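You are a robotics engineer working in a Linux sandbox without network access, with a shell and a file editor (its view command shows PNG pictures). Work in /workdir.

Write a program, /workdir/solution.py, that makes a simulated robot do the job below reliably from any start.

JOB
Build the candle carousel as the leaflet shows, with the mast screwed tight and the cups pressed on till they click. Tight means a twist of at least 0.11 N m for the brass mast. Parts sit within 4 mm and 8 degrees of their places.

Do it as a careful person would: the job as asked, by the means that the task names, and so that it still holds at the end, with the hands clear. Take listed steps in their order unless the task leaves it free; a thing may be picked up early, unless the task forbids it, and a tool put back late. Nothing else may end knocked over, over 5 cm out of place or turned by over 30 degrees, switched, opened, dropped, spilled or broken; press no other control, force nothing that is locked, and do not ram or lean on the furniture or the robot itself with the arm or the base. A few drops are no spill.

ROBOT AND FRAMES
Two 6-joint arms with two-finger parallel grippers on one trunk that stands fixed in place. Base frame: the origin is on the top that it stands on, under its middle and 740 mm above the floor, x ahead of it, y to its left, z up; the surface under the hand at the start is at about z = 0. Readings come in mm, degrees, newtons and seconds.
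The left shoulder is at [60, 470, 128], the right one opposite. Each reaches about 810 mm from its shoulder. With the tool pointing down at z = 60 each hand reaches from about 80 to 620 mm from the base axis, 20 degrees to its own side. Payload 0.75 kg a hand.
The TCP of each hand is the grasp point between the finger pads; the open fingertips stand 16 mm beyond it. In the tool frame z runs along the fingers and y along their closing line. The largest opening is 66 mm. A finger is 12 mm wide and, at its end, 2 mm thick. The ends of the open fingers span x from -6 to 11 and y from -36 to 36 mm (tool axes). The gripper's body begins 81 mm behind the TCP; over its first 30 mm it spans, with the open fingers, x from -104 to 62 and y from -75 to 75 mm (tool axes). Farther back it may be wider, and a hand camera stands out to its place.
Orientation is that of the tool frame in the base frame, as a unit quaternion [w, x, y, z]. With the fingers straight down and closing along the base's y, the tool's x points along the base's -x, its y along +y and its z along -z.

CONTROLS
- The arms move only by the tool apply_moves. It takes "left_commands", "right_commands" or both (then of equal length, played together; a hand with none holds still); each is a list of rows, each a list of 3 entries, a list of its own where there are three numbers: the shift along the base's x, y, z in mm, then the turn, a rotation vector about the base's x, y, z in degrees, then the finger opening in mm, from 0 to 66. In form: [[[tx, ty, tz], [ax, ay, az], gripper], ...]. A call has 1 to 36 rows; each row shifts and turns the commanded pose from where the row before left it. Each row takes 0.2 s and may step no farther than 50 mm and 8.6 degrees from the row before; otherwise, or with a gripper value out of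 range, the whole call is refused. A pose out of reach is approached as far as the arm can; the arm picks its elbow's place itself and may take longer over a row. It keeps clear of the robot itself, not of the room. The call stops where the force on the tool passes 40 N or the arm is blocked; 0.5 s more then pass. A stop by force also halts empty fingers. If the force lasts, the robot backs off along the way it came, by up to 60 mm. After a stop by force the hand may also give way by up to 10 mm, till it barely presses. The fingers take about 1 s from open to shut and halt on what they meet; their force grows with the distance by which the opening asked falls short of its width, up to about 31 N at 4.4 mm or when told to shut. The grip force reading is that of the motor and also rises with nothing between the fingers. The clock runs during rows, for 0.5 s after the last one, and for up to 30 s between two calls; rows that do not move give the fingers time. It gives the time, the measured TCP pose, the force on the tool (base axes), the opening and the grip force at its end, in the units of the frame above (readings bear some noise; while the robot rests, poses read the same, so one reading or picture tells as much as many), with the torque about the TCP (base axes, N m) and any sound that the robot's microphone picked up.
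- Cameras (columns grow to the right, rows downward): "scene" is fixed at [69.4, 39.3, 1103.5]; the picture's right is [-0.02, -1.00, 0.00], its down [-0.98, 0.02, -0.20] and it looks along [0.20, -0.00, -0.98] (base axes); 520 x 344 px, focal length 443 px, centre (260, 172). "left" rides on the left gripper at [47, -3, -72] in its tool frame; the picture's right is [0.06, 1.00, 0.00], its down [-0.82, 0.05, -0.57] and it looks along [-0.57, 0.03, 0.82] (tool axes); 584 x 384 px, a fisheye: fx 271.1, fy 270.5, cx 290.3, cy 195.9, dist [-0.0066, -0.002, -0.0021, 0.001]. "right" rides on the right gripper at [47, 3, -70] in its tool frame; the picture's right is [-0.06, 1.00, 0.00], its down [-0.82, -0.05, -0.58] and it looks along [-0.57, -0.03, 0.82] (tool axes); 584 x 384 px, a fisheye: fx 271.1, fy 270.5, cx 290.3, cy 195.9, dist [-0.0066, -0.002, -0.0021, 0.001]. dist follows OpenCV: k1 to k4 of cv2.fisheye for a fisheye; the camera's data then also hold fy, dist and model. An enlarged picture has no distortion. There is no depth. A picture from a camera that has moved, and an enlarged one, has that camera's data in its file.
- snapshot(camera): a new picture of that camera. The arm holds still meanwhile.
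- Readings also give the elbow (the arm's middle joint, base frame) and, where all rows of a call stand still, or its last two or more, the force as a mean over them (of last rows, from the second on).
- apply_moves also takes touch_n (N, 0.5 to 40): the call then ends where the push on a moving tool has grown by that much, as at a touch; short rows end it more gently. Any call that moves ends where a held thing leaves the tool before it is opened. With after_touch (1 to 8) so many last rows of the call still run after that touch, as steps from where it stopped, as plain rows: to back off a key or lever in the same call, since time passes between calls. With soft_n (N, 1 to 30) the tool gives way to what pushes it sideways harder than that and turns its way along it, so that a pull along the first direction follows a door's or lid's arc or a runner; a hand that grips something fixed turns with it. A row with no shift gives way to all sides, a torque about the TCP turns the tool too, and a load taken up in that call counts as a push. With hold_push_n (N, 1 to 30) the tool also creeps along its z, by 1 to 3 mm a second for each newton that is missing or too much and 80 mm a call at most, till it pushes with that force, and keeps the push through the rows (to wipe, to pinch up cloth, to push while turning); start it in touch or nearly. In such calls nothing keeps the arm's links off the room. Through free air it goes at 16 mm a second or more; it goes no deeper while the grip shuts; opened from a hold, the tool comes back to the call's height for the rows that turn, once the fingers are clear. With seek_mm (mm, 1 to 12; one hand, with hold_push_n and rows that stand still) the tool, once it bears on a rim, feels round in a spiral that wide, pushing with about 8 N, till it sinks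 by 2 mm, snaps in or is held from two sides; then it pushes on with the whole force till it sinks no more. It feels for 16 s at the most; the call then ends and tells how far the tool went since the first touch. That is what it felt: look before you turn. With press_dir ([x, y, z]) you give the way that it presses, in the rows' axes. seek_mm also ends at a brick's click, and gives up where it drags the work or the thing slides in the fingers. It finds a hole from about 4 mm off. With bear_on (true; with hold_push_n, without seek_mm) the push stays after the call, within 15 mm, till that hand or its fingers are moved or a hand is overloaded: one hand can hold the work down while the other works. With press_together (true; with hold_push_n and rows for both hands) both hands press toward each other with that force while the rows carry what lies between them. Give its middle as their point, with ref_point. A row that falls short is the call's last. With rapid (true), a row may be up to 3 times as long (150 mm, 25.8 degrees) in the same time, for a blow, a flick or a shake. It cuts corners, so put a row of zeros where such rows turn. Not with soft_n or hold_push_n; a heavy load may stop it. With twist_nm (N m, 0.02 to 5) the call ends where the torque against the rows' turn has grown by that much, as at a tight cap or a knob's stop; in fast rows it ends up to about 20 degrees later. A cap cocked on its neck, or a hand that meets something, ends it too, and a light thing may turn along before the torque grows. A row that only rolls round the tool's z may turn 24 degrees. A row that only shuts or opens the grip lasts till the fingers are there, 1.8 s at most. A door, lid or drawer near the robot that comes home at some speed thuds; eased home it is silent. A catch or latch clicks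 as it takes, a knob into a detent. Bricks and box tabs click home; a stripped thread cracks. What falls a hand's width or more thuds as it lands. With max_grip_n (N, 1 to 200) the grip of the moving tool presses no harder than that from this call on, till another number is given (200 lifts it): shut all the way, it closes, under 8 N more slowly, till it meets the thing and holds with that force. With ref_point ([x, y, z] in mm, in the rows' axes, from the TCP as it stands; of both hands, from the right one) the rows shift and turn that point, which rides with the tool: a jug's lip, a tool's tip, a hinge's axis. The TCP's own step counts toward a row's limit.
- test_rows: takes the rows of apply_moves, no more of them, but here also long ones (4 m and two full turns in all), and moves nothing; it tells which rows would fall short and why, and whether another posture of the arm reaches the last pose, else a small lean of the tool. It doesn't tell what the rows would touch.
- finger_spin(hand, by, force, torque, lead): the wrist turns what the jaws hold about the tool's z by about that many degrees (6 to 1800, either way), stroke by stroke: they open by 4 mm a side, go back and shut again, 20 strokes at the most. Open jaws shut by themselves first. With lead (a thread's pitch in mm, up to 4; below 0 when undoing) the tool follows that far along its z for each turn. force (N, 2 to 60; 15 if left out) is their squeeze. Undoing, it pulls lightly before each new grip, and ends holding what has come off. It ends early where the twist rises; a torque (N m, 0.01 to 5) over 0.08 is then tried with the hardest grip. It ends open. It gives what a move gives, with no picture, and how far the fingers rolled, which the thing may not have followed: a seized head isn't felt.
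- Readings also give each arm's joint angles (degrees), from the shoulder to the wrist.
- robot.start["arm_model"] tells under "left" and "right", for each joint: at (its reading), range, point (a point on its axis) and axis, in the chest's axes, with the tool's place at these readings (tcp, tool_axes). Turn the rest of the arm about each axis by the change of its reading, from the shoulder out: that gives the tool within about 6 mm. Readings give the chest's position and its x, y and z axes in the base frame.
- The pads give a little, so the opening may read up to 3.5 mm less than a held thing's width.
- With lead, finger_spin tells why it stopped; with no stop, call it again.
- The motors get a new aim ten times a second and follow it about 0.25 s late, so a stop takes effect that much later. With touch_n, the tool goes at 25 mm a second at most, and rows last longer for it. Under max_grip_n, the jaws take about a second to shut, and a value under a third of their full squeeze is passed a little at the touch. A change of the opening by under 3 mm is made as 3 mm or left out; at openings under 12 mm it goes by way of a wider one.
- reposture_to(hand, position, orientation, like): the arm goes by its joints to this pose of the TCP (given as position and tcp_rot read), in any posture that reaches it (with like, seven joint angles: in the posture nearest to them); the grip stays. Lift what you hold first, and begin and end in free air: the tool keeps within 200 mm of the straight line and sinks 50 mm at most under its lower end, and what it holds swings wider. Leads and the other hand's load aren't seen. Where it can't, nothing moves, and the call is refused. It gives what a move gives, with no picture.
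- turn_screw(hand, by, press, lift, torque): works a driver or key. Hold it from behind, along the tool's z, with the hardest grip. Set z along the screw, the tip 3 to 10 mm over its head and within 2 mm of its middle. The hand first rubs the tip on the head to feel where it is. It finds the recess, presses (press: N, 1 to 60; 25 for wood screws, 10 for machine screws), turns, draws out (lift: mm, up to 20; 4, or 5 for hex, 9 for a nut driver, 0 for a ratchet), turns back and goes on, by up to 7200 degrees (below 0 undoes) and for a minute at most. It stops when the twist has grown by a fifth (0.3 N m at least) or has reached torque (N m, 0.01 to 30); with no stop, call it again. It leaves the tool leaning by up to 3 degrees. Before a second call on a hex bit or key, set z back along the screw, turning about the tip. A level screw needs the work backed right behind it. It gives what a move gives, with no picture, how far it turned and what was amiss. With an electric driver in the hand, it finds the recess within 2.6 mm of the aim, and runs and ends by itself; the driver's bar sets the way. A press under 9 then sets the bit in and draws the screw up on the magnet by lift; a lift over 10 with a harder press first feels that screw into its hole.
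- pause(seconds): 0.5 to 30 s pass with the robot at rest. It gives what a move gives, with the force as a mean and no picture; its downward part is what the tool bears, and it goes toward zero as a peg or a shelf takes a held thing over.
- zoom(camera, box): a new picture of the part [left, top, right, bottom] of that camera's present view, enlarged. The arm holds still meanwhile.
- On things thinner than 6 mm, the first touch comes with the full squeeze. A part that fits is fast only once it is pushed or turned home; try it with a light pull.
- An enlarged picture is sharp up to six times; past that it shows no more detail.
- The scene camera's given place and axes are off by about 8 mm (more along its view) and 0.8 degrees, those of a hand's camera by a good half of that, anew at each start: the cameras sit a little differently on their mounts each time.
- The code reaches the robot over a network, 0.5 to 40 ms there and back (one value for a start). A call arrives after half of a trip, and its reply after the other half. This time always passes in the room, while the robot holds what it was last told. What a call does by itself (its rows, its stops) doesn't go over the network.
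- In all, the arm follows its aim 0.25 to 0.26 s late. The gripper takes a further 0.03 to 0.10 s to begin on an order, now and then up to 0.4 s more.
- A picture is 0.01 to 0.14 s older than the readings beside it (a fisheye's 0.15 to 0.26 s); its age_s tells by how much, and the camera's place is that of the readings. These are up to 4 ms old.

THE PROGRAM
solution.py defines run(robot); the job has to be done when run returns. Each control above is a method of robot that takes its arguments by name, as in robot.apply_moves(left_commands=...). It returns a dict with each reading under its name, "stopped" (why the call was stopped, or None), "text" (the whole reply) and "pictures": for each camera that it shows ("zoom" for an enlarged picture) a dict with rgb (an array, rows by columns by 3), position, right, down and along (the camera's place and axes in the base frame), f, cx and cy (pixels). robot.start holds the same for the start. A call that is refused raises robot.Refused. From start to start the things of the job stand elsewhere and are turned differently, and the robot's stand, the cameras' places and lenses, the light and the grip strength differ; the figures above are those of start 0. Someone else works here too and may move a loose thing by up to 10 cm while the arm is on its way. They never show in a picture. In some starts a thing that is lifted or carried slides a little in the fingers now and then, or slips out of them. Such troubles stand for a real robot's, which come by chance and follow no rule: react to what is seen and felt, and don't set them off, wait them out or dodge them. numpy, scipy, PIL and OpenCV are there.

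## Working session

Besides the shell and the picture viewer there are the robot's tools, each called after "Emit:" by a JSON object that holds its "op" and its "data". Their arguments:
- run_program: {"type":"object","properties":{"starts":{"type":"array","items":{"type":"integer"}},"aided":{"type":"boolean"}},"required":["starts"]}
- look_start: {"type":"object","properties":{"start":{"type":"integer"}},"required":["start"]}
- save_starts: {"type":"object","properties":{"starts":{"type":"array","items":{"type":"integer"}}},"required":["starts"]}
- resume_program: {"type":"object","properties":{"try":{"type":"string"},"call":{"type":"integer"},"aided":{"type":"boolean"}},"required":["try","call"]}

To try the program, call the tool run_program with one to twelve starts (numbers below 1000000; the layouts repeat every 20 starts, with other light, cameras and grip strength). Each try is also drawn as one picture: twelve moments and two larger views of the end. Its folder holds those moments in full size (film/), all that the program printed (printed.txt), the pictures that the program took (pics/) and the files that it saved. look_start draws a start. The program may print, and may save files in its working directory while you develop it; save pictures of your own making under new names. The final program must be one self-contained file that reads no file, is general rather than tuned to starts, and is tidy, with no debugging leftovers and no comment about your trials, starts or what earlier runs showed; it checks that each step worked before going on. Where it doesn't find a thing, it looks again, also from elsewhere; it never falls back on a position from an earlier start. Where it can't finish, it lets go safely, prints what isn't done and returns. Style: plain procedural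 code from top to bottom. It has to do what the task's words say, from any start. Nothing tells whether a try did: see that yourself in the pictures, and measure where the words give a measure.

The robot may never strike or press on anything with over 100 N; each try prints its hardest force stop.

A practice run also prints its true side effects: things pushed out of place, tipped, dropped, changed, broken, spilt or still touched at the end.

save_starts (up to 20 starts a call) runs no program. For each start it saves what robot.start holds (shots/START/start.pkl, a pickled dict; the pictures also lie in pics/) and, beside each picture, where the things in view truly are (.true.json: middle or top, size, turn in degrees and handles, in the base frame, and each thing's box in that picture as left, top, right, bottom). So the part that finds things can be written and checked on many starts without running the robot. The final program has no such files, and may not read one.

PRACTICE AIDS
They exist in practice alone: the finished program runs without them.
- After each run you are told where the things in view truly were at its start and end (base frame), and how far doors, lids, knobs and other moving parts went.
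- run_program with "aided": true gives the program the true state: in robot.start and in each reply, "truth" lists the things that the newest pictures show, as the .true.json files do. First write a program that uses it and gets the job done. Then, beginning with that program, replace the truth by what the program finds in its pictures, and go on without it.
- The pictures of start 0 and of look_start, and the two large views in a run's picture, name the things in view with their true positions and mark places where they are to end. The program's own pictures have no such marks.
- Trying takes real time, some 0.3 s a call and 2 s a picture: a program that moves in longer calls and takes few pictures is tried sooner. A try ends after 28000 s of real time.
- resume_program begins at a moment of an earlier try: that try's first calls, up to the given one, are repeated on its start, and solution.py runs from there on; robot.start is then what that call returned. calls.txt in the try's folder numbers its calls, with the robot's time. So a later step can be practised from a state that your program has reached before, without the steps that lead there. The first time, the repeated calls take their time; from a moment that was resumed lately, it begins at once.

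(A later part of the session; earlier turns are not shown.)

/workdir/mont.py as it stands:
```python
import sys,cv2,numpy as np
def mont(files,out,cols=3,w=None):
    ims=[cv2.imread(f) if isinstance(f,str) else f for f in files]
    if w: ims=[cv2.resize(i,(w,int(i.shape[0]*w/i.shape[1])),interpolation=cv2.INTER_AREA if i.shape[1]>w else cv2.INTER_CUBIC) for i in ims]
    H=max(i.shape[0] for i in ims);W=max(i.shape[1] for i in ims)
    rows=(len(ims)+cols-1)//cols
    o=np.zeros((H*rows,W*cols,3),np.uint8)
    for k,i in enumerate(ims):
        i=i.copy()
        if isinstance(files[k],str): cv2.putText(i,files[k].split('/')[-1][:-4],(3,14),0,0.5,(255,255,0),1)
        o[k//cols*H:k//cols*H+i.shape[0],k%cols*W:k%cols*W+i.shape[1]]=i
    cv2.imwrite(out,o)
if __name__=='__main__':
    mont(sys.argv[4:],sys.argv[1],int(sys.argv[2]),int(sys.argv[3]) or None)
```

View /workdir/view/a.png

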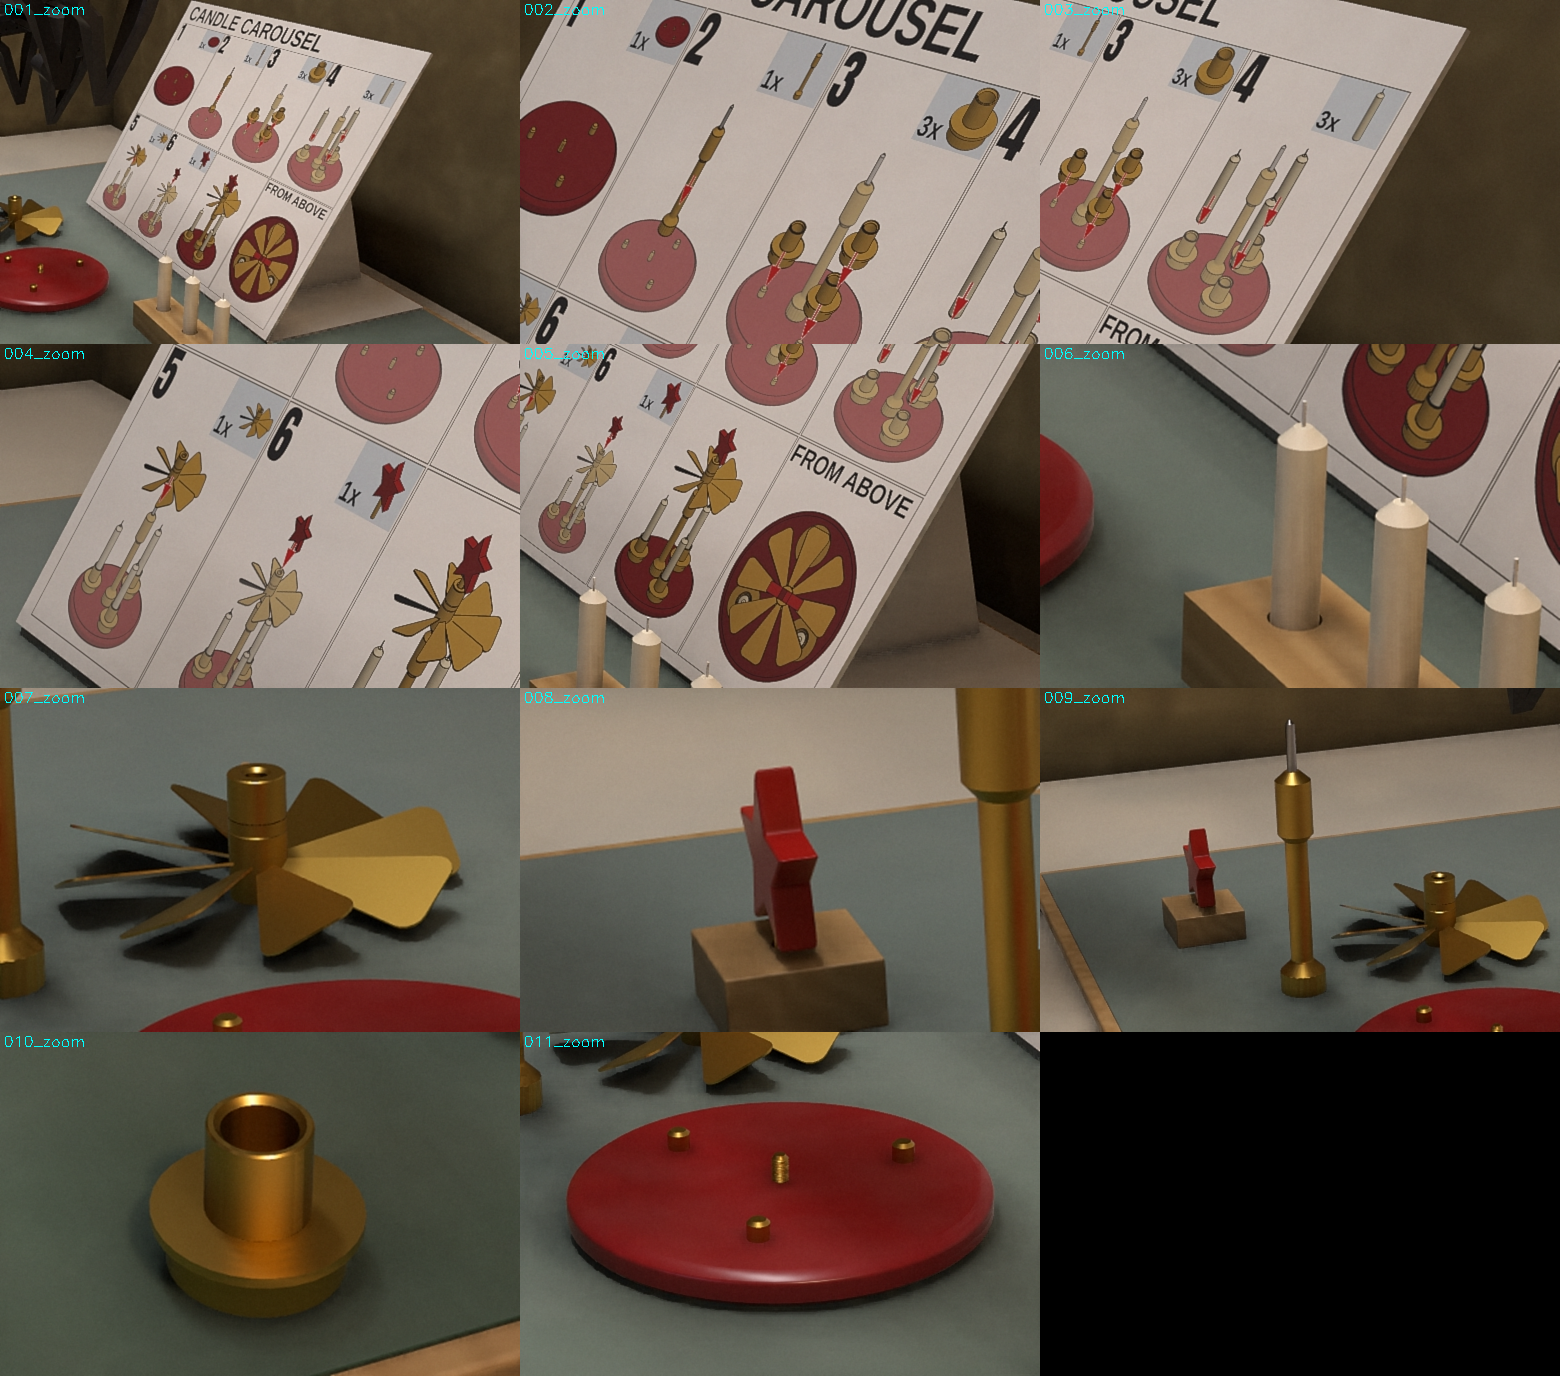

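```bash
cd /workdir; cat > solution.py <<'E'
import time, numpy as np
from scipy.spatial.transform import Rotation as Rot
def R_of(q): return Rot.from_quat([q[1],q[2],q[3],q[0]]).as_matrix()
def tool(az,lean):
    return (Rot.from_euler('z',az,degrees=True)*Rot.from_euler('y',-lean,degrees=True)).as_matrix()@np.diag([-1.,1,-1])
def run(robot):
    S={'r':robot.start}
    cmd={h:[np.array(robot.start[h+'_position']),R_of(robot.start[h+'_tcp_rot'])] for h in('left','right')}
    def go(h,p,R,g=66,step=30,**k):
        p=np.array(p,float)
        d=p-cmd[h][0]; w=Rot.from_matrix(R@cmd[h][1].T).as_rotvec(degrees=True)
        n=int(max(1,np.ceil(np.linalg.norm(d)/step),np.ceil(np.linalg.norm(w)/7)))
        t=time.time()
        r=robot.apply_moves(**{h+'_commands':[[list(d/n),list(w/n),g]]*n},**k)
        cmd[h]=[p,R]
        e=np.array(r[h+'_position'])-p; ew=Rot.from_matrix(R_of(r[h+'_tcp_rot'])@R.T).as_rotvec(degrees=True)
        print(h,p,'err',e.round(1),ew.round(1),'F',r[h+'_force'],'stop',r['stopped'],list(r['pictures']),'t %.1f'%(time.time()-t),'clock',r['clock'])
        return r
    r=go('right',[300,-130,200],tool(55,0))
    print(r['text']); print([k for k in r])
    t=time.time(); r=robot.pause(seconds=1); print(r['text'],time.time()-t)
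    t=time.time(); r=robot.snapshot(camera='right'); print(r['text'],time.time()-t)
    R=tool(55,0)
    for p in ([302,-130,200],[304,-130,200],[306,-130,200],[308,-130,200],[306,-130,200],[304,-130,200],[302,-130,200],[300,-130,200],[300,-130,195],[300,-130,190]):
        go('right',p,R)
    go('right',[330,-80,120],R)
    go('right',[330,-80,70],R)
    go('right',[330,-80,70],tool(60,45))
    t=time.time(); r=robot.zoom(camera='right',box=[200,100,380,280]); print(r['text'],time.time()-t)
    go('left',[330,150,260],tool(-55,0))
    r=robot.test_rows(right_commands=[[[100,200,0],[0,0,0],66]]); print(r)
E
```

```text
(no output)
```

Emit:
{"op": "run_program", "data": {"starts": [0], "aided": true}}

```text
start 0: the program ran to its end; ended at 19 s after 19 calls; force stops 0; side effects: none; picture: runs/005_start0/film.png
truly, at the start (base frame, mm): chime candle middle [425.0, -190.0, 53.0], turned -90.0 degrees; chime candle middle [425.0, -240.0, 53.0], turned -90.0 degrees; chime candle middle [425.0, -290.0, 53.0], turned -90.0 degrees; brass fan wheel middle [425.0, 257.0, 29.0], turned -99.0 degrees; red star middle [265.0, 200.0, 43.0], turned -90.0 degrees; brass mast middle [295.0, 95.0, 84.0], turned -90.0 degrees; brass candle cup middle [293.0, -251.0, 24.0], turned 38.0 degrees; brass candle cup middle [169.0, -201.0, 19.0], turned 97.0 degrees; brass candle cup middle [355.0, -396.0, 24.0], turned 152.0 degrees; red iron base middle [355.0, -40.0, 21.0], turned -90.0 degrees
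truly, at the end (base frame, mm): chime candle middle [425.0, -190.0, 53.0], turned -90.0 degrees; chime candle middle [425.0, -240.0, 53.0], turned -90.0 degrees; chime candle middle [425.0, -290.0, 53.0], turned -90.0 degrees; brass fan wheel middle [425.0, 257.0, 29.0], turned -99.0 degrees; red star middle [265.0, 200.0, 43.0], turned -90.0 degrees; brass mast middle [295.0, 95.0, 84.0], turned -90.0 degrees; brass candle cup middle [169.0, -201.0, 19.0], turned 97.0 degrees; brass candle cup middle [355.0, -396.0, 24.0], turned 152.0 degrees; red iron base middle [355.0, -40.0, 21.0], turned -90.0 degrees; green work board middle [445.0, -40.0, 18.0], turned -90.0 degrees; leaflet middle [599.0, -40.0, 142.0], turned -90.0 degrees
95.] err [ 0.7 -0.5 -5.9] [-0.7  0.8  0. ] F [4.5, 7.6, 2.6] stop None [] t 0.5 clock 10.7
right [ 300. -130.  190.] err [ 0.3 -0.2 -5. ] [-0.5  0.8  0. ] F [5.0, 5.7, 2.8] stop None [] t 0.6 clock 11.4
right [330. -80. 120.] err [-2.  -7.1 -3.5] [-0.7  0.9  0. ] F [-5.4, -7.0, -2.4] stop None [] t 0.9 clock 12.8
right [330. -80.  70.] err [ 0.6 -1.9  1.1] [0.1 0.3 0.1] F [1.6, 1.0, 3.5] stop None [] t 0.6 clock 13.7
right [330. -80.  70.] err [-2.7 -1.1 -9.5] [-0.7  0.9  0.7] F [5.7, 6.5, -3.6] stop None [] t 1.5 clock 16.0
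2.98 times; it has an f, cx and cy of its own 0.8059544563293457
left [330. 150. 260.] err [-1.4  0.  -0.5] [-0.1  0.1  0.3] F [-6.2, 7.2, -4.6] stop None [] t 1.8 clock 19.0
{'stopped': None, 'text': 'every row is in reach', 'every row is in reach': '', 'truth': [{'name': 'chime candle', 'centre': [425.0, -190.0, 53.0], 'size': [13.0, 12.0, 75.0], 'yaw': -90.0, 'tilt': 0, 'foot_top_z': [15.0, 90.0]}, {'name': 'chime candle', 'centre': [425.0, -240.0, 53.0], 'size': [13.0, 12.0, 75.0], 'yaw': -90.0, 'tilt': 0, 'foot_top_z': [15.0, 90.0]}, {'name': 'chime candle', 'centre': [425.0, -290.0, 53.0], 'size': [13.0, 12.0, 75.0], 'yaw': -90.0, 'tilt': 0, 'foot_top_z': [15.0, 90.0]}, {'name': 'brass fan wheel', 'centre': [425.0, 257.0, 29.0], 'size': [122.0, 122.0, 40.0], 'yaw': -99.0, 'tilt': 0, 'foot_top_z': [9.0, 49.0]}, {'name': 'red star', 'centre': [265.0, 200.0, 43.0], 'size': [46.0, 10.0, 60.0], 'yaw': -90.0, 'tilt': 0, 'foot_top_z': [13.0, 73.0]}, {'name': 'brass mast', 'centre': [295.0, 95.0, 84.0], 'size': [24.0, 24.0, 150.0], 'yaw': -90.0, 'tilt': 0, 'foot_top_z': [9.0, 159.0]}, {'name': 'brass candle cup', 'centre': [293.0, -251.0, 24.0], 'size': [38.0, 38.0, 29.0], 'yaw': 38.0, 'tilt': 0, 'foot_top_z': [9.0, 38.0]}, {'name': 'brass candle cup', 'centre': [169.0, -201.0, 19.0], 'size': [38.0, 38.0, 29.0], 'yaw': 97.0, 'tilt': 19, 'foot_top_z': [-2.0, 40.0]}, {'name': 'brass candle cup', 'centre': [355.0, -396.0, 24.0], 'size': [38.0, 38.0, 29.0], 'yaw': 152.0, 'tilt': 0, 'foot_top_z': [9.0, 38.0]}, {'name': 'red iron base', 'centre': [355.0, -40.0, 21.0], 'size': [150.0, 150.0, 24.0], 'yaw': -90.0, 'tilt': 0, 'foot_top_z': [9.0, 33.0]}, {'name': 'green work board', 'centre': [445.0, -40.0, 18.0], 'size': [780.0, 520.0, 35.0], 'yaw': -90.0, 'tilt': 0, 'foot_top_z': [0.0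, 35.0]}, {'name': 'leaflet', 'centre': [599.0, -40.0, 142.0], 'size': [420.0, 193.0, 265.0], 'yaw': -90.0, 'tilt': 0, 'foot_top_z': [9.0, 274.0]}], 'pictures': {}}
```

```bash
cd /workdir; cut -c1-260 runs/005_start0/printed.txt | head -75; ls runs/005_start0/pics
```

```text
right [ 300. -130.  200.] err [-2.1 -4.3 -3.1] [-0.5  0.8 -0.2] F [-5.5, -7.7, -4.0] stop None [] t 1.5 clock 2.3
clock: 2.3
left_position: [395.0, 469.7, 203.4]
left_tcp_rot: [-0.006, 0.0, 1.0, 0.002]
left_force: [1.9, -0.5, 0.6]
left_wrist_torque: [0.0, 0.07, -0.03]
left_gripper_width: 65.9
left_finger_force: 0.1
left_joint angles: [0.2, -3.9, 0.0, 99.3, -0.2, 85.4, 0.1]
left_elbow: [99.0, 470.0, 431.2]
right_position: [297.9, -134.3, 196.9]
right_tcp_rot: [-0.008, -0.46, 0.888, -0.001]
right_force: [-5.5, -7.7, -4.0]
right_wrist_torque: [-0.04, -0.01, 0.01]
right_gripper_width: 65.9
right_finger_force: 0.1
right_joint angles: [54.6, 10.9, 0.0, 82.0, 0.3, 88.1, -0.3]
right_elbow: [127.0, -376.0, 411.0]
right joints allow a turn about the tool's z of: [170.0, -170.0]
chest position: [0.1, -0.0, 128.1]
chest axes: [[1.0, 0.0, 0.0], [0.0, 1.0, 0.0], [0.0, 0.0, 1.0]]
['stopped', 'text', 'clock', 'left_position', 'left_tcp_rot', 'left_force', 'left_wrist_torque', 'left_gripper_width', 'left_finger_force', 'left_joint angles', 'left_elbow', 'right_position', 'right_tcp_rot', 'right_force', 'right_wrist_torque', 'right_grippe
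clock: 3.9
left_position: [395.0, 469.7, 203.3]
left_tcp_rot: [-0.006, 0.0, 1.0, 0.002]
left_force: [1.1, 0.3, 0.5]
left_mean force: [1.77, -0.06, 0.91]
left_wrist_torque: [0.02, 0.11, -0.01]
left_gripper_width: 65.9
left_finger_force: 0.1
left_joint angles: [0.2, -3.9, 0.0, 99.3, -0.2, 85.4, 0.1]
left_elbow: [99.0, 470.0, 431.2]
right_position: [298.4, -133.2, 197.3]
right_tcp_rot: [-0.007, -0.461, 0.887, -0.001]
right_force: [-5.5, -6.5, -1.7]
right_mean force: [-5.01, -7.37, -3.68]
right_wrist_torque: [0.05, -0.03, -0.03]
right_gripper_width: 65.9
right_finger_force: 0.1
right_joint angles: [54.6, 11.0, 0.0, 81.7, 0.3, 88.1, -0.4]
right_elbow: [127.0, -376.0, 411.0]
chest position: [0.1, -0.0, 128.1]
chest axes: [[1.0, 0.0, 0.0], [0.0, 1.0, 0.0], [0.0, 0.0, 1.0]] 0.8590552806854248
taken 0.6941733360290527
right [ 302. -130.  200.] err [-3.3 -2.9 -3.6] [-0.5  0.7  0.1] F [-5.3, -6.7, -2.7] stop None [] t 0.5 clock 4.7
right [ 304. -130.  200.] err [-2.7 -1.1 -3.1] [-0.3  0.6  0.1] F [-5.5, -7.7, -4.2] stop None [] t 0.5 clock 5.4
right [ 306. -130.  200.] err [-2.3 -2.1 -4. ] [-0.4  0.7  0.1] F [-4.7, -7.7, -3.4] stop None [] t 0.7 clock 6.2
right [ 308. -130.  200.] err [-2.5 -1.9 -4. ] [-0.4  0.7  0.1] F [-5.1, -7.0, -4.1] stop None [] t 0.5 clock 6.9
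right [ 306. -130.  200.] err [-0.4 -1.8 -3.9] [-0.4  0.7  0.1] F [-2.9, -4.4, -3.1] stop None [] t 0.5 clock 7.7
right [ 304. -130.  200.] err [ 0.9 -1.3 -3.6] [-0.3  0.6  0.1] F [-0.4, -0.1, -0.9] stop None [] t 0.5 clock 8.4
right [ 302. -130.  200.] err [ 1.8 -0.6 -3.7] [-0.4  0.7  0.1] F [2.9, 3.6, 2.3] stop None [] t 0.5 clock 9.2
right [ 300. -130.  200.] err [ 1.7 -0.5 -5.3] [-0.7  0.8  0. ] F [4.9, 7.5, 1.9] stop None [] t 0.5 clock 9.9
right [ 300. -130.  195.] err [ 0.7 -0.5 -5.9] [-0.7  0.8  0. ] F [4.5, 7.6, 2.6] stop None [] t 0.5 clock 10.7
right [ 300. -130.  190.] err [ 0.3 -0.2 -5. ] [-0.5  0.8  0. ] F [5.0, 5.7, 2.8] stop None [] t 0.6 clock 11.4
right [330. -80. 120.] err [-2.  -7.1 -3.5] [-0.7  0.9  0. ] F [-5.4, -7.0, -2.4] stop None [] t 0.9 clock 12.8
right [330. -80.  70.] err [ 0.6 -1.9  1.1] [0.1 0.3 0.1] F [1.6, 1.0, 3.5] stop None [] t 0.6 clock 13.7
right [330. -80.  70.] err [-2.7 -1.1 -9.5] [-0.7  0.9  0.7] F [5.7, 6.5, -3.6] stop None [] t 1.5 clock 16.0
2.98 times; it has an f, cx and cy of its own 0.8059544563293457
left [330. 150. 260.] err [-1.4  0.  -0.5] [-0.1  0.1  0.3] F [-6.2, 7.2, -4.6] stop None [] t 1.8 clock 19.0
{'stopped': None, 'text': 'every row is in reach', 'every row is in reach': '', 'truth': [{'name': 'chime candle', 'centre': [425.0, -190.0, 53.0], 'size': [13.0, 12.0, 75.0], 'yaw': -90.0, 'tilt': 0, 'foot_top_z': [15.0, 90.0]}, {'name': 'chime candle', 'cent
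000_left.json
000_left.png
000_right.json
000_right.png
000_scene.json
000_scene.png
003_right.json
003_right.png
020_zoom.json
020_zoom.png
```

View /workdir/runs/005_start0/film.png

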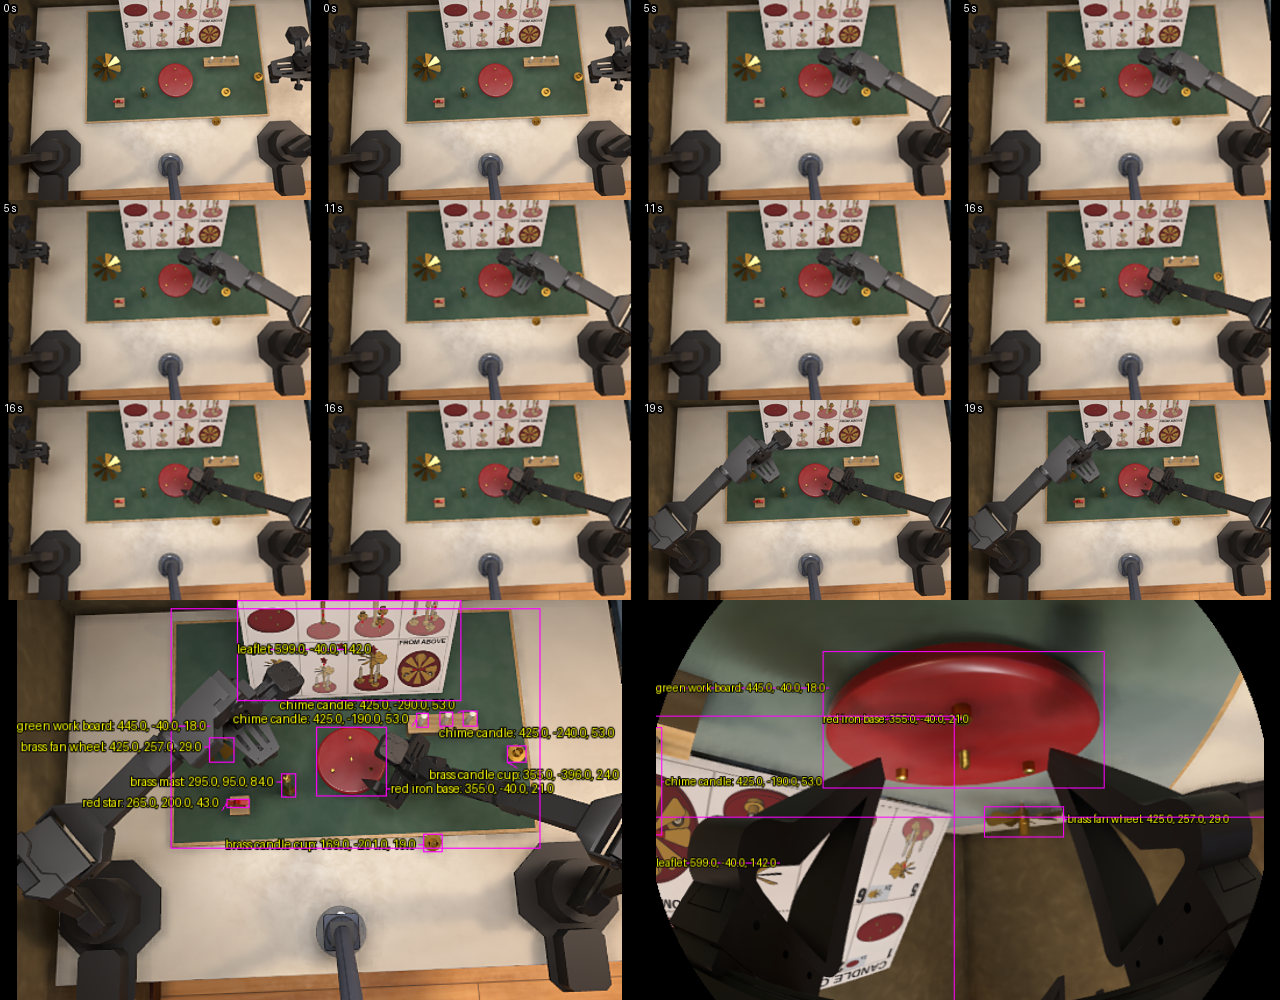

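```bash
cd /workdir; python3 - <<'E'
import pickle,numpy as np
np.set_printoptions(suppress=True,precision=2)
for i in range(20):
    d=pickle.load(open(f'shots/{i}/start.pkl','rb'))
    p=d['pictures']
    print(i,p['scene']['position'],p['scene']['f'],p['scene']['rgb'].shape[:2],'|',p['left']['f'],p['left']['rgb'].shape[:2],p['left'].get('model'),p['right']['f'],p['right'].get('model'),'|',d['left_position'],d['right_position'],d['chest position'])
    from scipy.spatial.transform import Rotation as Rot
    for h in ('left','right'):
        q=d[h+'_tcp_rot'];R=Rot.from_quat([q[1],q[2],q[3],q[0]]).as_matrix()
        print('      ',h,R.T@(p[h]['position']-d[h+'_position']),R.T@p[h]['along'],R.T@p[h]['right'],q,d['arm_model'][h]['point'][1],end='')
    print()
E
python3 - <<'E'
import sys; sys.path.insert(0,'/workdir')
from mont import mont
mont([f'/workdir/shots/{i}/pics/000_{h}.png' for i in (1,2,4,5,8,9,11,17) for h in ('left','right')],'/workdir/view/a.png',4,400)
E
```

```text
0 [  69.4   39.3 1103.5] 443.4 (344, 520) | 271.1 (384, 584) fisheye 271.1 fisheye | [394.9, 469.9, 203.4] [267.1, -353.6, 312.2] [0.1, -0.0, 128.1]
       left [ 46.96  -2.01 -71.05] [-0.57  0.03  0.82] [0.06 1.   0.  ] [-0.006, 0.0, 1.0, 0.002] [60.0, 470.0, 0.0]       right [ 46.74   4.37 -70.37] [-0.57 -0.04  0.82] [-0.06  1.    0.  ] [-0.006, -0.001, 1.0, -0.003] [60.0, -470.0, 0.0]
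1 [ -456.4 -1348.1   830.7] 472.6 (344, 520) | 271.1 (384, 584) fisheye 271.1 fisheye | [288.4, 1.1, 222.2] [333.7, -251.1, 254.9] [0.1, -0.1, 128.0]
       left [ 47.66  -2.55 -71.17] [-0.57  0.03  0.82] [ 0.06  1.   -0.  ] [-0.004, 0.002, 1.0, 0.008] [60.0, 470.0, 0.0]       right [ 48.65   3.28 -71.46] [-0.57 -0.04  0.82] [-0.06  1.   -0.  ] [-0.006, -0.002, 1.0, -0.005] [60.0, -470.0, 0.0]
2 [-215.8 -572.3  432.5] 455.5 (344, 520) | 271.1 (384, 584) fisheye 271.1 fisheye | [320.6, 148.1, 248.8] [331.9, -118.7, 223.6] [0.0, 0.1, 127.8]
       left [ 47.56  -2.23 -71.25] [-0.57  0.04  0.82] [ 0.06  1.   -0.  ] [-0.004, 0.002, 1.0, 0.006] [60.0, 470.0, 0.0]       right [ 48.35   3.53 -71.56] [-0.57 -0.03  0.82] [-0.06  1.   -0.  ] [-0.004, -0.003, 1.0, -0.006] [60.0, -470.0, 0.0]
3 [ -246.2 -1054.7   475.2] 472.6 (344, 520) | 271.1 (384, 584) fisheye 271.1 fisheye | [339.5, 93.1, 223.0] [339.3, -243.8, 254.5] [-0.1, 0.1, 128.0]
       left [ 48.05  -3.53 -71.06] [-0.57  0.04  0.82] [ 0.06  1.   -0.  ] [-0.004, 0.003, 1.0, 0.006] [60.0, 470.0, 0.0]       right [ 47.41   1.77 -71.45] [-0.57 -0.04  0.82] [-0.06  1.    0.  ] [-0.005, -0.002, 1.0, -0.005] [60.0, -470.0, 0.0]
4 [  18.4  170.6 1014.6] 355.7 (344, 520) | 271.1 (384, 584) fisheye 271.1 fisheye | [327.5, 130.8, 246.7] [339.0, -95.8, 223.4] [0.2, -0.1, 127.9]
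       left [ 47.2   -3.29 -71.08] [-0.57  0.03  0.82] [0.06 1.   0.  ] [-0.005, 0.002, 1.0, 0.007] [60.0, 470.0, 0.0]       right [ 46.25   2.86 -71.16] [-0.57 -0.04  0.82] [-0.06  1.    0.  ] [-0.004, -0.003, 1.0, -0.005] [60.0, -470.0, 0.0]
5 [  48.9 -770.5  423.6] 472.6 (344, 520) | 271.1 (384, 584) fisheye 271.1 fisheye | [348.4, 54.3, 222.7] [279.3, -215.9, 299.2] [0.1, -0.1, 128.0]
       left [ 47.89  -3.19 -71.07] [-0.57  0.03  0.82] [0.06 1.   0.  ] [-0.005, 0.003, 1.0, 0.007] [60.0, 470.0, 0.0]       right [ 47.31   1.81 -71.45] [-0.57 -0.04  0.82] [-0.06  1.    0.  ] [-0.005, -0.003, 1.0, -0.004] [60.0, -470.0, 0.0]
6 [-79.4  17.5 654.4] 247.5 (344, 520) | 271.1 (384, 584) fisheye 271.1 fisheye | [329.0, 126.4, 251.8] [266.8, -109.4, 275.7] [-0.0, -0.1, 127.9]
       left [ 47.79  -2.94 -70.56] [-0.57  0.03  0.82] [0.06 1.   0.  ] [-0.005, 0.003, 1.0, 0.006] [60.0, 470.0, 0.0]       right [ 46.7    3.86 -71.36] [-0.57 -0.04  0.82] [-0.06  1.    0.  ] [-0.003, -0.003, 1.0, -0.005] [60.0, -470.0, 0.0]
7 [-367.9 -475.4  528.9] 472.6 (344, 520) | 271.1 (384, 584) fisheye 271.1 fisheye | [349.9, 46.3, 222.7] [286.6, -206.0, 303.9] [-0.1, -0.1, 128.0]
       left [ 48.06  -2.29 -71.16] [-0.57  0.04  0.82] [ 0.06  1.   -0.  ] [-0.004, 0.002, 1.0, 0.007] [60.0, 470.0, 0.0]       right [ 48.9    2.36 -71.43] [-0.57 -0.03  0.82] [-0.06  1.    0.  ] [-0.005, -0.003, 1.0, -0.003] [60.0, -470.0, 0.0]
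8 [-317.7 -535.5  313.5] 472.6 (344, 520) | 271.1 (384, 584) fisheye 271.1 fisheye | [334.3, 110.6, 223.2] [315.5, -157.6, 224.3] [-0.1, 0.0, 128.0]
       left [ 47.46  -3.63 -71.27] [-0.57  0.03  0.82] [0.06 1.   0.  ] [-0.004, 0.002, 1.0, 0.006] [60.0, 470.0, 0.0]       right [ 47.16   1.82 -71.55] [-0.57 -0.03  0.82] [-0.06  1.   -0.  ] [-0.004, -0.003, 1.0, -0.006] [60.0, -470.0, 0.0]
9 [ 47.6 155.5 984.6] 312.8 (344, 520) | 271.1 (384, 584) fisheye 271.1 fisheye | [350.2, 41.8, 222.3] [327.8, -258.7, 225.2] [-0.0, 0.1, 128.1]
       left [ 48.19  -3.29 -71.07] [-0.57  0.04  0.82] [ 0.06  1.   -0.  ] [-0.005, 0.003, 1.0, 0.007] [60.0, 470.0, 0.0]       right [ 47.97   1.82 -71.73] [-0.57 -0.03  0.82] [-0.06  1.    0.  ] [-0.004, -0.002, 1.0, -0.004] [60.0, -470.0, 0.0]
10 [ -24.9  192.8 1000.4] 384.9 (344, 520) | 271.1 (384, 584) fisheye 271.1 fisheye | [339.4, 95.9, 223.5] [264.4, -115.4, 281.7] [-0.0, -0.2, 128.1]
       left [ 47.36  -1.89 -70.96] [-0.57  0.04  0.82] [ 0.06  1.   -0.  ] [-0.004, 0.002, 1.0, 0.007] [60.0, 470.0, 0.0]       right [ 48.21   3.78 -71.67] [-0.57 -0.03  0.82] [-0.06  1.   -0.  ] [-0.003, -0.003, 1.0, -0.007] [60.0, -470.0, 0.0]
11 [-291.6  514.1  471.8] 472.6 (344, 520) | 271.1 (384, 584) fisheye 271.1 fisheye | [339.8, 95.5, 247.0] [330.3, -255.5, 249.8] [0.1, 0.1, 128.1]
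       left [ 47.15  -3.43 -71.07] [-0.57  0.04  0.82] [ 0.06  1.   -0.  ] [-0.004, 0.002, 1.0, 0.006] [60.0, 470.0, 0.0]       right [ 46.56   2.2  -71.65] [-0.57 -0.04  0.82] [-0.06  1.    0.  ] [-0.004, -0.003, 1.0, -0.004] [60.0, -470.0, 0.0]
12 [-308.3 -518.8  424.3] 457.6 (344, 520) | 271.1 (384, 584) fisheye 271.1 fisheye | [344.2, 76.8, 222.7] [357.9, -214.0, 224.8] [-0.1, -0.1, 128.0]
       left [ 47.75  -2.63 -71.16] [-0.57  0.03  0.82] [ 0.06  1.   -0.  ] [-0.004, 0.003, 1.0, 0.006] [60.0, 470.0, 0.0]       right [ 48.81   2.18 -71.44] [-0.57 -0.03  0.82] [-0.06  1.   -0.  ] [-0.005, -0.002, 1.0, -0.005] [60.0, -470.0, 0.0]
13 [  53.3 -817.7  408.7] 462.9 (344, 520) | 271.1 (384, 584) fisheye 271.1 fisheye | [288.1, 10.8, 222.5] [339.7, -362.5, 300.4] [-0.1, 0.1, 128.1]
       left [ 47.35  -3.85 -70.89] [-0.57  0.04  0.82] [ 0.06  1.   -0.  ] [-0.004, 0.002, 1.0, 0.008] [60.0, 470.0, 0.0]       right [ 46.25   1.7  -71.46] [-0.57 -0.03  0.82] [-0.06  1.   -0.  ] [-0.006, -0.002, 1.0, -0.002] [60.0, -470.0, 0.0]
14 [  78.8 -746.9  403.6] 445.7 (344, 520) | 271.1 (384, 584) fisheye 271.1 fisheye | [341.2, 87.7, 223.0] [383.6, -281.0, 224.2] [0.1, -0.1, 128.2]
       left [ 47.1   -2.32 -71.26] [-0.57  0.04  0.82] [ 0.06  1.   -0.  ] [-0.005, 0.003, 1.0, 0.006] [60.0, 470.0, 0.0]       right [ 47.49   4.01 -71.38] [-0.57 -0.03  0.82] [-0.06  1.   -0.  ] [-0.007, -0.002, 1.0, -0.004] [60.0, -470.0, 0.0]
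15 [-331.3 -914.8  523.4] 472.6 (344, 520) | 271.1 (384, 584) fisheye 271.1 fisheye | [277.9, 74.6, 268.5] [316.3, -156.2, 224.2] [-0.1, -0.2, 127.9]
       left [ 48.25  -2.93 -70.95] [-0.57  0.04  0.82] [ 0.06  1.   -0.  ] [-0.004, 0.003, 1.0, 0.006] [60.0, 470.0, 0.0]       right [ 48.76   2.07 -71.54] [-0.57 -0.03  0.82] [-0.06  1.    0.  ] [-0.004, -0.003, 1.0, -0.005] [60.0, -470.0, 0.0]
16 [-136.1  173.9  996.4] 379.9 (344, 520) | 271.1 (384, 584) fisheye 271.1 fisheye | [346.0, 65.8, 222.7] [324.8, -261.8, 225.1] [-0.0, 0.1, 127.9]
       left [ 47.8   -2.98 -71.47] [-0.57  0.03  0.82] [ 0.06  1.   -0.  ] [-0.005, 0.003, 1.0, 0.007] [60.0, 470.0, 0.0]       right [ 47.61   1.81 -71.54] [-0.57 -0.03  0.82] [-0.06  1.   -0.  ] [-0.005, -0.002, 1.0, -0.004] [60.0, -470.0, 0.0]
17 [ -894.3 -2306.1   916.3] 472.6 (344, 520) | 271.1 (384, 584) fisheye 271.1 fisheye | [334.2, 111.1, 223.0] [314.8, -159.1, 224.5] [-0.0, -0.1, 128.1]
       left [ 48.2   -2.78 -71.37] [-0.57  0.03  0.82] [0.06 1.   0.  ] [-0.005, 0.003, 1.0, 0.007] [60.0, 470.0, 0.0]       right [ 48.25   2.67 -71.35] [-0.57 -0.03  0.82] [-0.06  1.    0.  ] [-0.004, -0.003, 1.0, -0.005] [60.0, -470.0, 0.0]
18 [  81.5 -711.5  402.2] 472.6 (344, 520) | 271.1 (384, 584) fisheye 271.1 fisheye | [316.0, 156.3, 224.5] [317.5, -152.9, 224.3] [-0.0, 0.0, 128.1]
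       left [ 47.15  -3.44 -70.77] [-0.57  0.03  0.82] [0.06 1.   0.  ] [-0.004, 0.002, 1.0, 0.006] [60.0, 470.0, 0.0]       right [ 45.96   2.37 -71.56] [-0.57 -0.04  0.82] [-0.06  1.    0.  ] [-0.004, -0.002, 1.0, -0.005] [60.0, -470.0, 0.0]
19 [-301.8 -542.7  446.8] 472.6 (344, 520) | 271.1 (384, 584) fisheye 271.1 fisheye | [335.5, 107.1, 223.2] [395.9, -266.6, 224.5] [-0.2, 0.2, 128.0]
       left [ 46.69  -2.97 -70.98] [-0.57  0.03  0.82] [0.06 1.   0.  ] [-0.005, 0.004, 1.0, 0.007] [60.0, 470.0, 0.0]       right [ 46.44   3.51 -70.88] [-0.57 -0.04  0.82] [-0.06  1.    0.  ] [-0.006, -0.002, 1.0, -0.004] [60.0, -470.0, 0.0]
```

View /workdir/view/a.png

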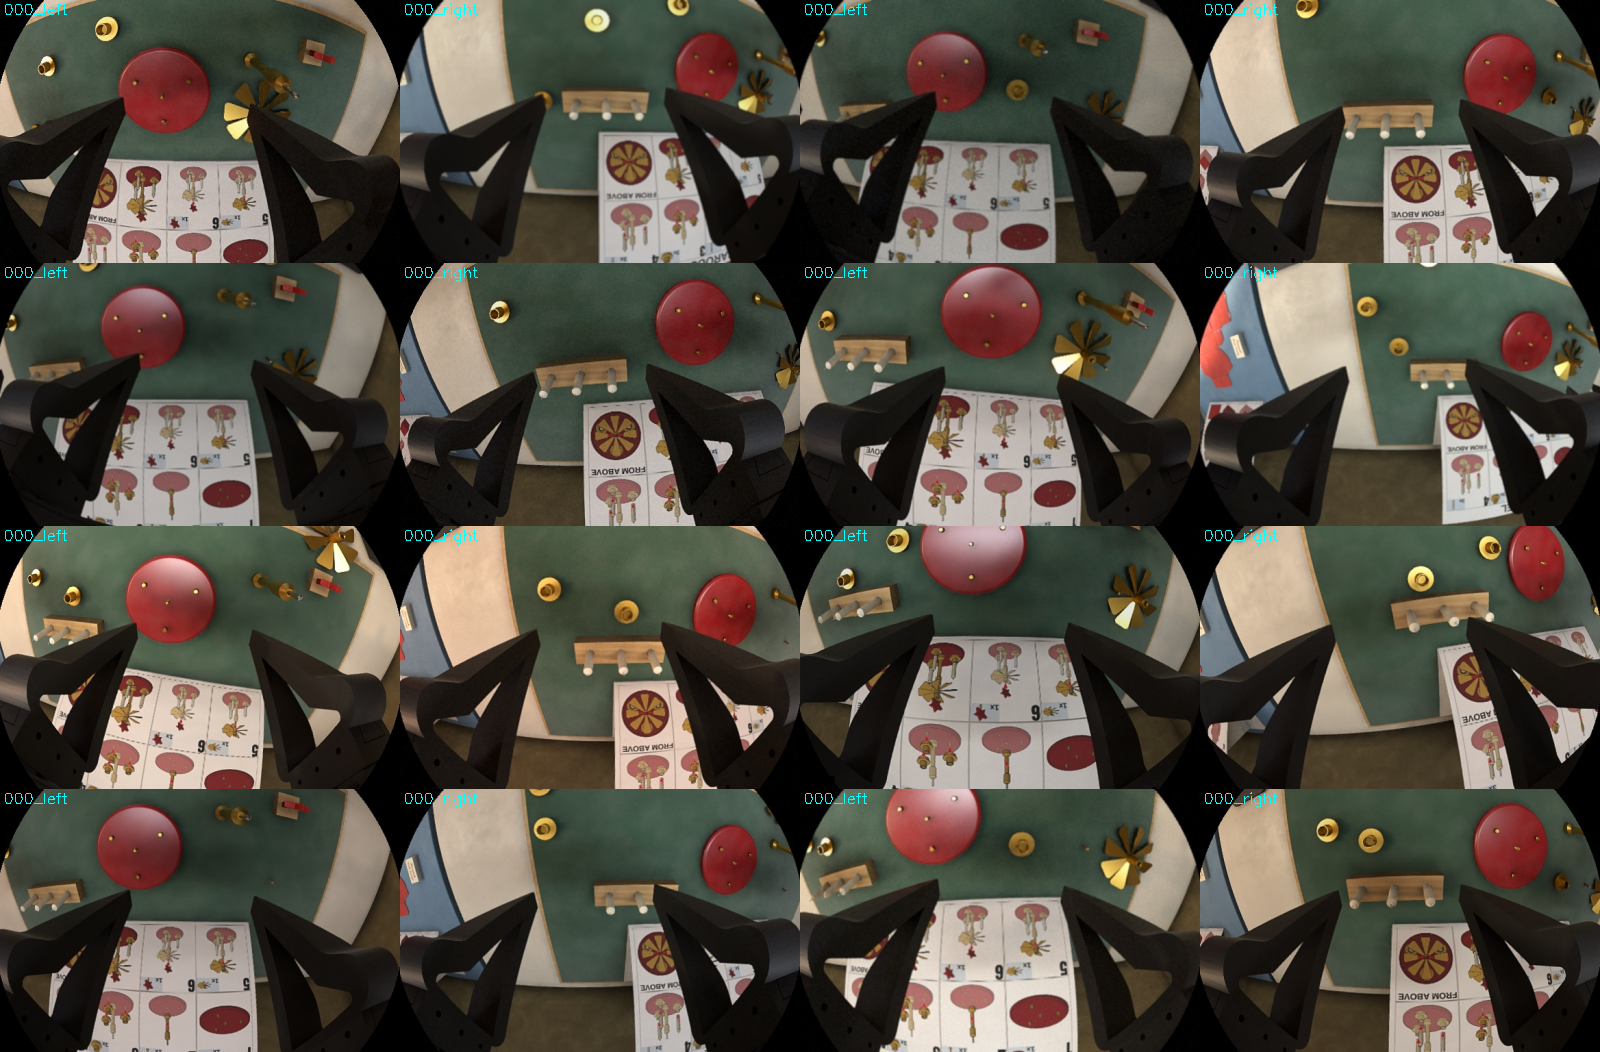

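```bash
mkdir -p /workdir/dev; cd /workdir; cat > dev/lib0.py <<'E'
import time, pickle, numpy as np, cv2
from scipy.spatial.transform import Rotation as Rot
np.set_printoptions(suppress=True,precision=2,linewidth=200)
def R_of(q): return Rot.from_quat([q[1],q[2],q[3],q[0]]).as_matrix()
def tool(az,lean):
    return (Rot.from_euler('z',az,degrees=True)*Rot.from_euler('y',-lean,degrees=True)).as_matrix()@np.diag([-1.,1,-1])
G={}; LOG=[]
def init(robot):
    G['robot']=robot; G['r']=robot.start
    G['cmd']={h:[np.array(robot.start[h+'_position']),R_of(robot.start[h+'_tcp_rot']),robot.start[h+'_gripper_width']] for h in('left','right')}
def note(r,tag=''):
    if 'left_position' in r: G['r']=r
    return r
def go(h,p,R=None,g=None,step=30,hold=0,quiet=False,**k):
    cmd=G['cmd']; p=np.array(p,float)
    if R is None: R=cmd[h][1]
    if g is None: g=min(66,cmd[h][2])
    d=p-cmd[h][0]; w=Rot.from_matrix(R@cmd[h][1].T).as_rotvec(degrees=True)
    n=int(max(1,np.ceil(np.linalg.norm(d)/step),np.ceil(np.linalg.norm(w)/7)))
    r=note(G['robot'].apply_moves(**{h+'_commands':[[list(d/n),list(w/n),g]]*n+[[[0,0,0],[0,0,0],g]]*hold},**k))
    cmd[h]=[p,R,g]
    e=np.array(r[h+'_position'])-p; ew=Rot.from_matrix(R_of(r[h+'_tcp_rot'])@R.T).as_rotvec(degrees=True)
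    if not quiet or r['stopped']: print(h,p.round(1),'err',e.round(1),ew.round(1),'F',r[h+'_force'],'g',r[h+'_gripper_width'],'stop',r['stopped'])
    return r
def pose(h): return np.array(G['r'][h+'_position']),R_of(G['r'][h+'_tcp_rot'])
def keep(r,cam,tag):
    p=list(r['pictures'].values())[0]
    LOG.append(dict(tag=tag,cam=cam,pic=p,read={k:v for k,v in G['r'].items() if k not in('pictures','text','truth')},truth=r.get('truth'),cmd={h:list(v) for h,v in G['cmd'].items()}))
    return p
def snap(cam,tag=''): return keep(G['robot'].snapshot(camera=cam),cam,tag)
def zoom(cam,box,tag=''): return keep(G['robot'].zoom(camera=cam,box=[int(b) for b in box]),cam,tag)
def project(p,X):
    d=np.asarray(X,float)-p['position']; x,y,z=d@p['right'],d@p['down'],d@p['along']
    if p.get('model')=='fisheye':
        r=np.hypot(x,y)+1e-9; t=np.arctan2(r,z); k=p['dist']; td=t*(1+k[0]*t**2+k[1]*t**4+k[2]*t**6+k[3]*t**8)
        return np.stack([p['cx']+p['f']*td*x/r,p['cy']+p['fy']*td*y/r],-1)
    return np.stack([p['cx']+p['f']*x/z,p['cy']+p['f']*y/z],-1)
def view(h,target,az,elev,dist):
    """camera looks at target along azimuth az, elev degrees below level"""
    R=tool(az,90-elev-35+0)
    a=np.array([np.cos(np.radians(az))*np.cos(np.radians(elev)),np.sin(np.radians(az))*np.cos(np.radians(elev)),-np.sin(np.radians(elev))])
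    return np.array(target)-a*dist-R@np.array([47,0,-71]),R
def save(): pickle.dump(LOG,open('log.pkl','wb'))
E
cat dev/lib0.py > solution.py; cat >> solution.py <<'E'
def aim(h,target,az,lean,dist,up=18):
    R=tool(az,lean); a=R@np.array([-np.sin(np.radians(35-up)),0,np.cos(np.radians(35-up))])
    return np.array(target)-a*dist-R@np.array([47,0,-71]),R
def shot(h,X,half,tag):
    p=snap(h,tag); c=project(p,X); c=np.clip(c,[half,half],[584-half,384-half])
    zoom(h,[c[0]-half,c[1]-half,c[0]+half,c[1]+half],tag)
def run(robot):
    init(robot)
    go('left',[300,300,260],tool(-40,0))
    go('right',[280,-200,260],tool(50,0))
    for g in (66,40,20,0):
        go('right',[280,-200,260],g=g,hold=5); snap('right','fing'); zoom('right',[190,60,400,270],'fing')
    go('right',[280,-200,260],g=66,hold=3)
    # gripper seen by the scene camera
    s=snap('scene')
    for az,g in ((40,66),(-50,66),(-50,12),(130,12)):
        go('right',[280,-130,120],tool(az,0),g=g,hold=4); c=project(s,[280,-130,190]); zoom('scene',[c[0]-110,c[1]-90,c[0]+110,c[1]+90],'grip')
        c=project(s,[280,-130,125]); zoom('scene',[c[0]-40,c[1]-30,c[0]+40,c[1]+30],'grip')
    go('right',[280,-130,200],tool(50,0),g=66)
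    T={t['name']+str(i):t['centre'] for i,t in enumerate(robot.start['truth'])}
    print(T)
    for X,az,lean,dist,half,tag in (([318,-249,24],45,45,125,70,'cup'),([318,-249,24],45,10,120,70,'cup'),([425,-190,55],30,45,150,90,'candle'),([331,18,25],70,45,130,50,'peg'),([355,60,25],70,45,125,50,'stud')):
        p,R=aim('right',X,az,lean,dist)
        go('right',p+[0,0,80],R); go('right',p,R,hold=3); shot('right',X,half,tag); go('right',p+[0,0,100],R)
    go('right',[250,-250,260],tool(50,0))
    for X,az,lean,dist,half,tag in (([295,195,130],-80,55,140,80,'masttop'),([295,195,84],-75,45,230,110,'mast'),([265,300,45],-5,40,150,70,'star')):
        p,R=aim('left',X,az,lean,dist)
        print(robot.test_rows(left_commands=[[list(p-G['cmd']['left'][0]),list(Rot.from_matrix(R@G['cmd']['left'][1].T).as_rotvec(degrees=True)),66]])['text'])
        go('left',[p[0],p[1],230],R); go('left',p,R,hold=3); shot('left',X,half,tag); go('left',[p[0],p[1],230],R)
    save()
E
```

```text
(no output)
```

Emit:
{"op": "run_program", "data": {"starts": [8], "aided": true}}

```text
start 8: the program ran to its end; ended at 73 s after 73 calls; force stops 0; side effects: none; picture: runs/006_start8/film.png
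truly, at the start (base frame, mm): chime candle middle [425.0, -90.0, 53.0], turned -90.0 degrees; chime candle middle [425.0, -140.0, 53.0], turned -90.0 degrees; chime candle middle [425.0, -190.0, 53.0], turned -90.0 degrees; brass fan wheel middle [173.0, 312.0, 23.0], turned 78.0 degrees; red star middle [265.0, 300.0, 43.0], turned -90.0 degrees; brass mast middle [295.0, 195.0, 84.0], turned -90.0 degrees; brass candle cup middle [360.0, -131.0, 24.0], turned 127.0 degrees; brass candle cup middle [176.0, 18.0, 20.0], turned 94.0 degrees; brass candle cup middle [318.0, -249.0, 24.0], turned -116.0 degrees; red iron base middle [355.0, 60.0, 21.0], turned -90.0 degrees; green work board middle [445.0, 60.0, 18.0], turned -90.0 degrees; leaflet middle [599.0, 60.0, 142.0], turned -90.0 degrees
truly, at the end (base frame, mm): chime candle middle [425.0, -90.0, 53.0], turned -90.0 degrees; chime candle middle [425.0, -140.0, 53.0], turned -90.0 degrees; chime candle middle [425.0, -190.0, 53.0], turned -90.0 degrees; brass fan wheel middle [173.0, 312.0, 23.0], turned 78.0 degrees; red star middle [265.0, 300.0, 43.0], turned -90.0 degrees; brass mast middle [295.0, 195.0, 84.0], turned -90.0 degrees; brass candle cup middle [360.0, -131.0, 24.0], turned 127.0 degrees; brass candle cup middle [176.0, 18.0, 20.0], turned 94.0 degrees; brass candle cup middle [265.0, -196.0, 24.0], turned -113.0 degrees; red iron base middle [355.0, 60.0, 21.0], turned -90.0 degrees; green work board middle [445.0, 60.0, 18.0], turned -90.0 degrees
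[-0.6, 0.9, 0.4] g 66.0 stop None
right [ 299.  -268.   165.7] err [-2.8 -1.3 -3.4] [0.1 1.2 0.7] F [0.6, 1.4, -5.3] g 66.0 stop None
right [ 320.9 -246.1  149.2] err [-2.3 -3.1  1.2] [0.9 0.8 0.1] F [-4.3, -4.2, -1.8] g 66.0 stop None
right [ 320.9 -246.1   69.2] err [ 0.4 -1.3  5.1] [ 0.9  0.5 -0.1] F [0.8, 0.0, 3.6] g 66.0 stop None
right [ 320.9 -246.1  169.2] err [-1.8 -0.9 -6.1] [0.  1.7 0.1] F [0.6, 0.0, -6.1] g 66.0 stop None
right [ 382.6 -214.5  188.5] err [ 0.   0.3 -1.2] [-0.1  1.1  0.1] F [6.1, 4.1, 1.1] g 66.0 stop None
right [ 382.6 -214.5  108.5] err [-0.1 -1.5  6.1] [ 0.5 -0.   0. ] F [0.2, 1.3, 3.2] g 66.0 stop None
right [ 382.6 -214.5  208.5] err [-1.7 -0.3 -8. ] [-0.6  1.3  0.5] F [0.0, 1.1, -4.9] g 66.0 stop None
right [320.3 -11.5 149.1] err [-1.  -3.4 -1.4] [-0.2  0.7  0.5] F [-4.6, -6.1, -2.0] g 66.0 stop None
right [320.3 -11.5  69.1] err [-0.2 -0.2  4.2] [0.5 0.7 0.6] F [1.9, 0.2, 3.5] g 66.0 stop None
right [320.3 -11.5 169.1] err [ -1.7  -1.7 -15.1] [-1.2  1.7  0.6] F [0.9, 0.7, -4.9] g 66.0 stop None
right [345.8  34.7 146.7] err [-0.7 -3.8 -3.4] [-0.1  0.9  0.5] F [-4.4, -7.6, -0.7] g 66.0 stop None
right [345.8  34.7  66.7] err [ 0.5 -0.7  2.9] [0.3 0.7 0.7] F [0.6, 0.5, 3.4] g 66.0 stop None
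right [345.8  34.7 166.7] err [ -0.5  -1.3 -19.9] [-1.4  1.8  0.5] F [0.6, 1.0, -4.7] g 66.0 stop None
right [ 250. -250.  260.] err [2.7 4.9 2.2] [0.7 0.7 0.3] F [5.3, 6.0, 2.4] g 66.0 stop None
every row is in reach
left [286.7 242.3 230. ] err [-0.5  0.8  6.6] [ 0.2  0.5 -0.9] F [-0.4, -0.4, 1.7] g 66.0 stop None
left [286.7 242.3 171. ] err [-1.4  0.9  6.4] [-0.1  0.8 -1. ] F [-1.0, 1.7, 2.7] g 66.0 stop None
left [286.7 242.3 230. ] err [-1.2  0.4 -1.8] [ 0.1  1.7 -0.7] F [0.1, -1.0, -3.6] g 66.0 stop None
every row is in reach
left [264.  310.6 230. ] err [ 1.7 -1.2  3.8] [-0.5  1.5 -0.8] F [3.8, -1.3, -1.4] g 66.0 stop None
left [264.  310.6 175. ] err [-0.6  0.6  7.2] [-0.3  1.1 -1. ] F [-0.2, 1.0, 3.6] g 66.0 stop None
left [264.  310.6 230. ] err [0.1 0.1 0.3] [-0.4  2.  -0.4] F [0.8, -1.3, -3.8] g 66.0 stop None
every row is in reach
left [221.  303.8 230. ] err [12.2  5.6 -0.3] [ -2.2   0.2 -21.1] F [-2.2, -0.6, -0.9] g 66.0 stop stopped in row 10 (left hand): the arm was blocked; the commanded pose is now the measured one
left [221.  303.8 102.5] err [13.1  6.8  5.1] [ -2.9   0.  -20.8] F [-0.3, -1.0, 4.5] g 66.0 stop None
left [221.  303.8 230. ] err [12.   6.1 -4.7] [ -2.3   0.4 -21. ] F [0.7, 0.1, -4.5] g 66.0 stop None
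```

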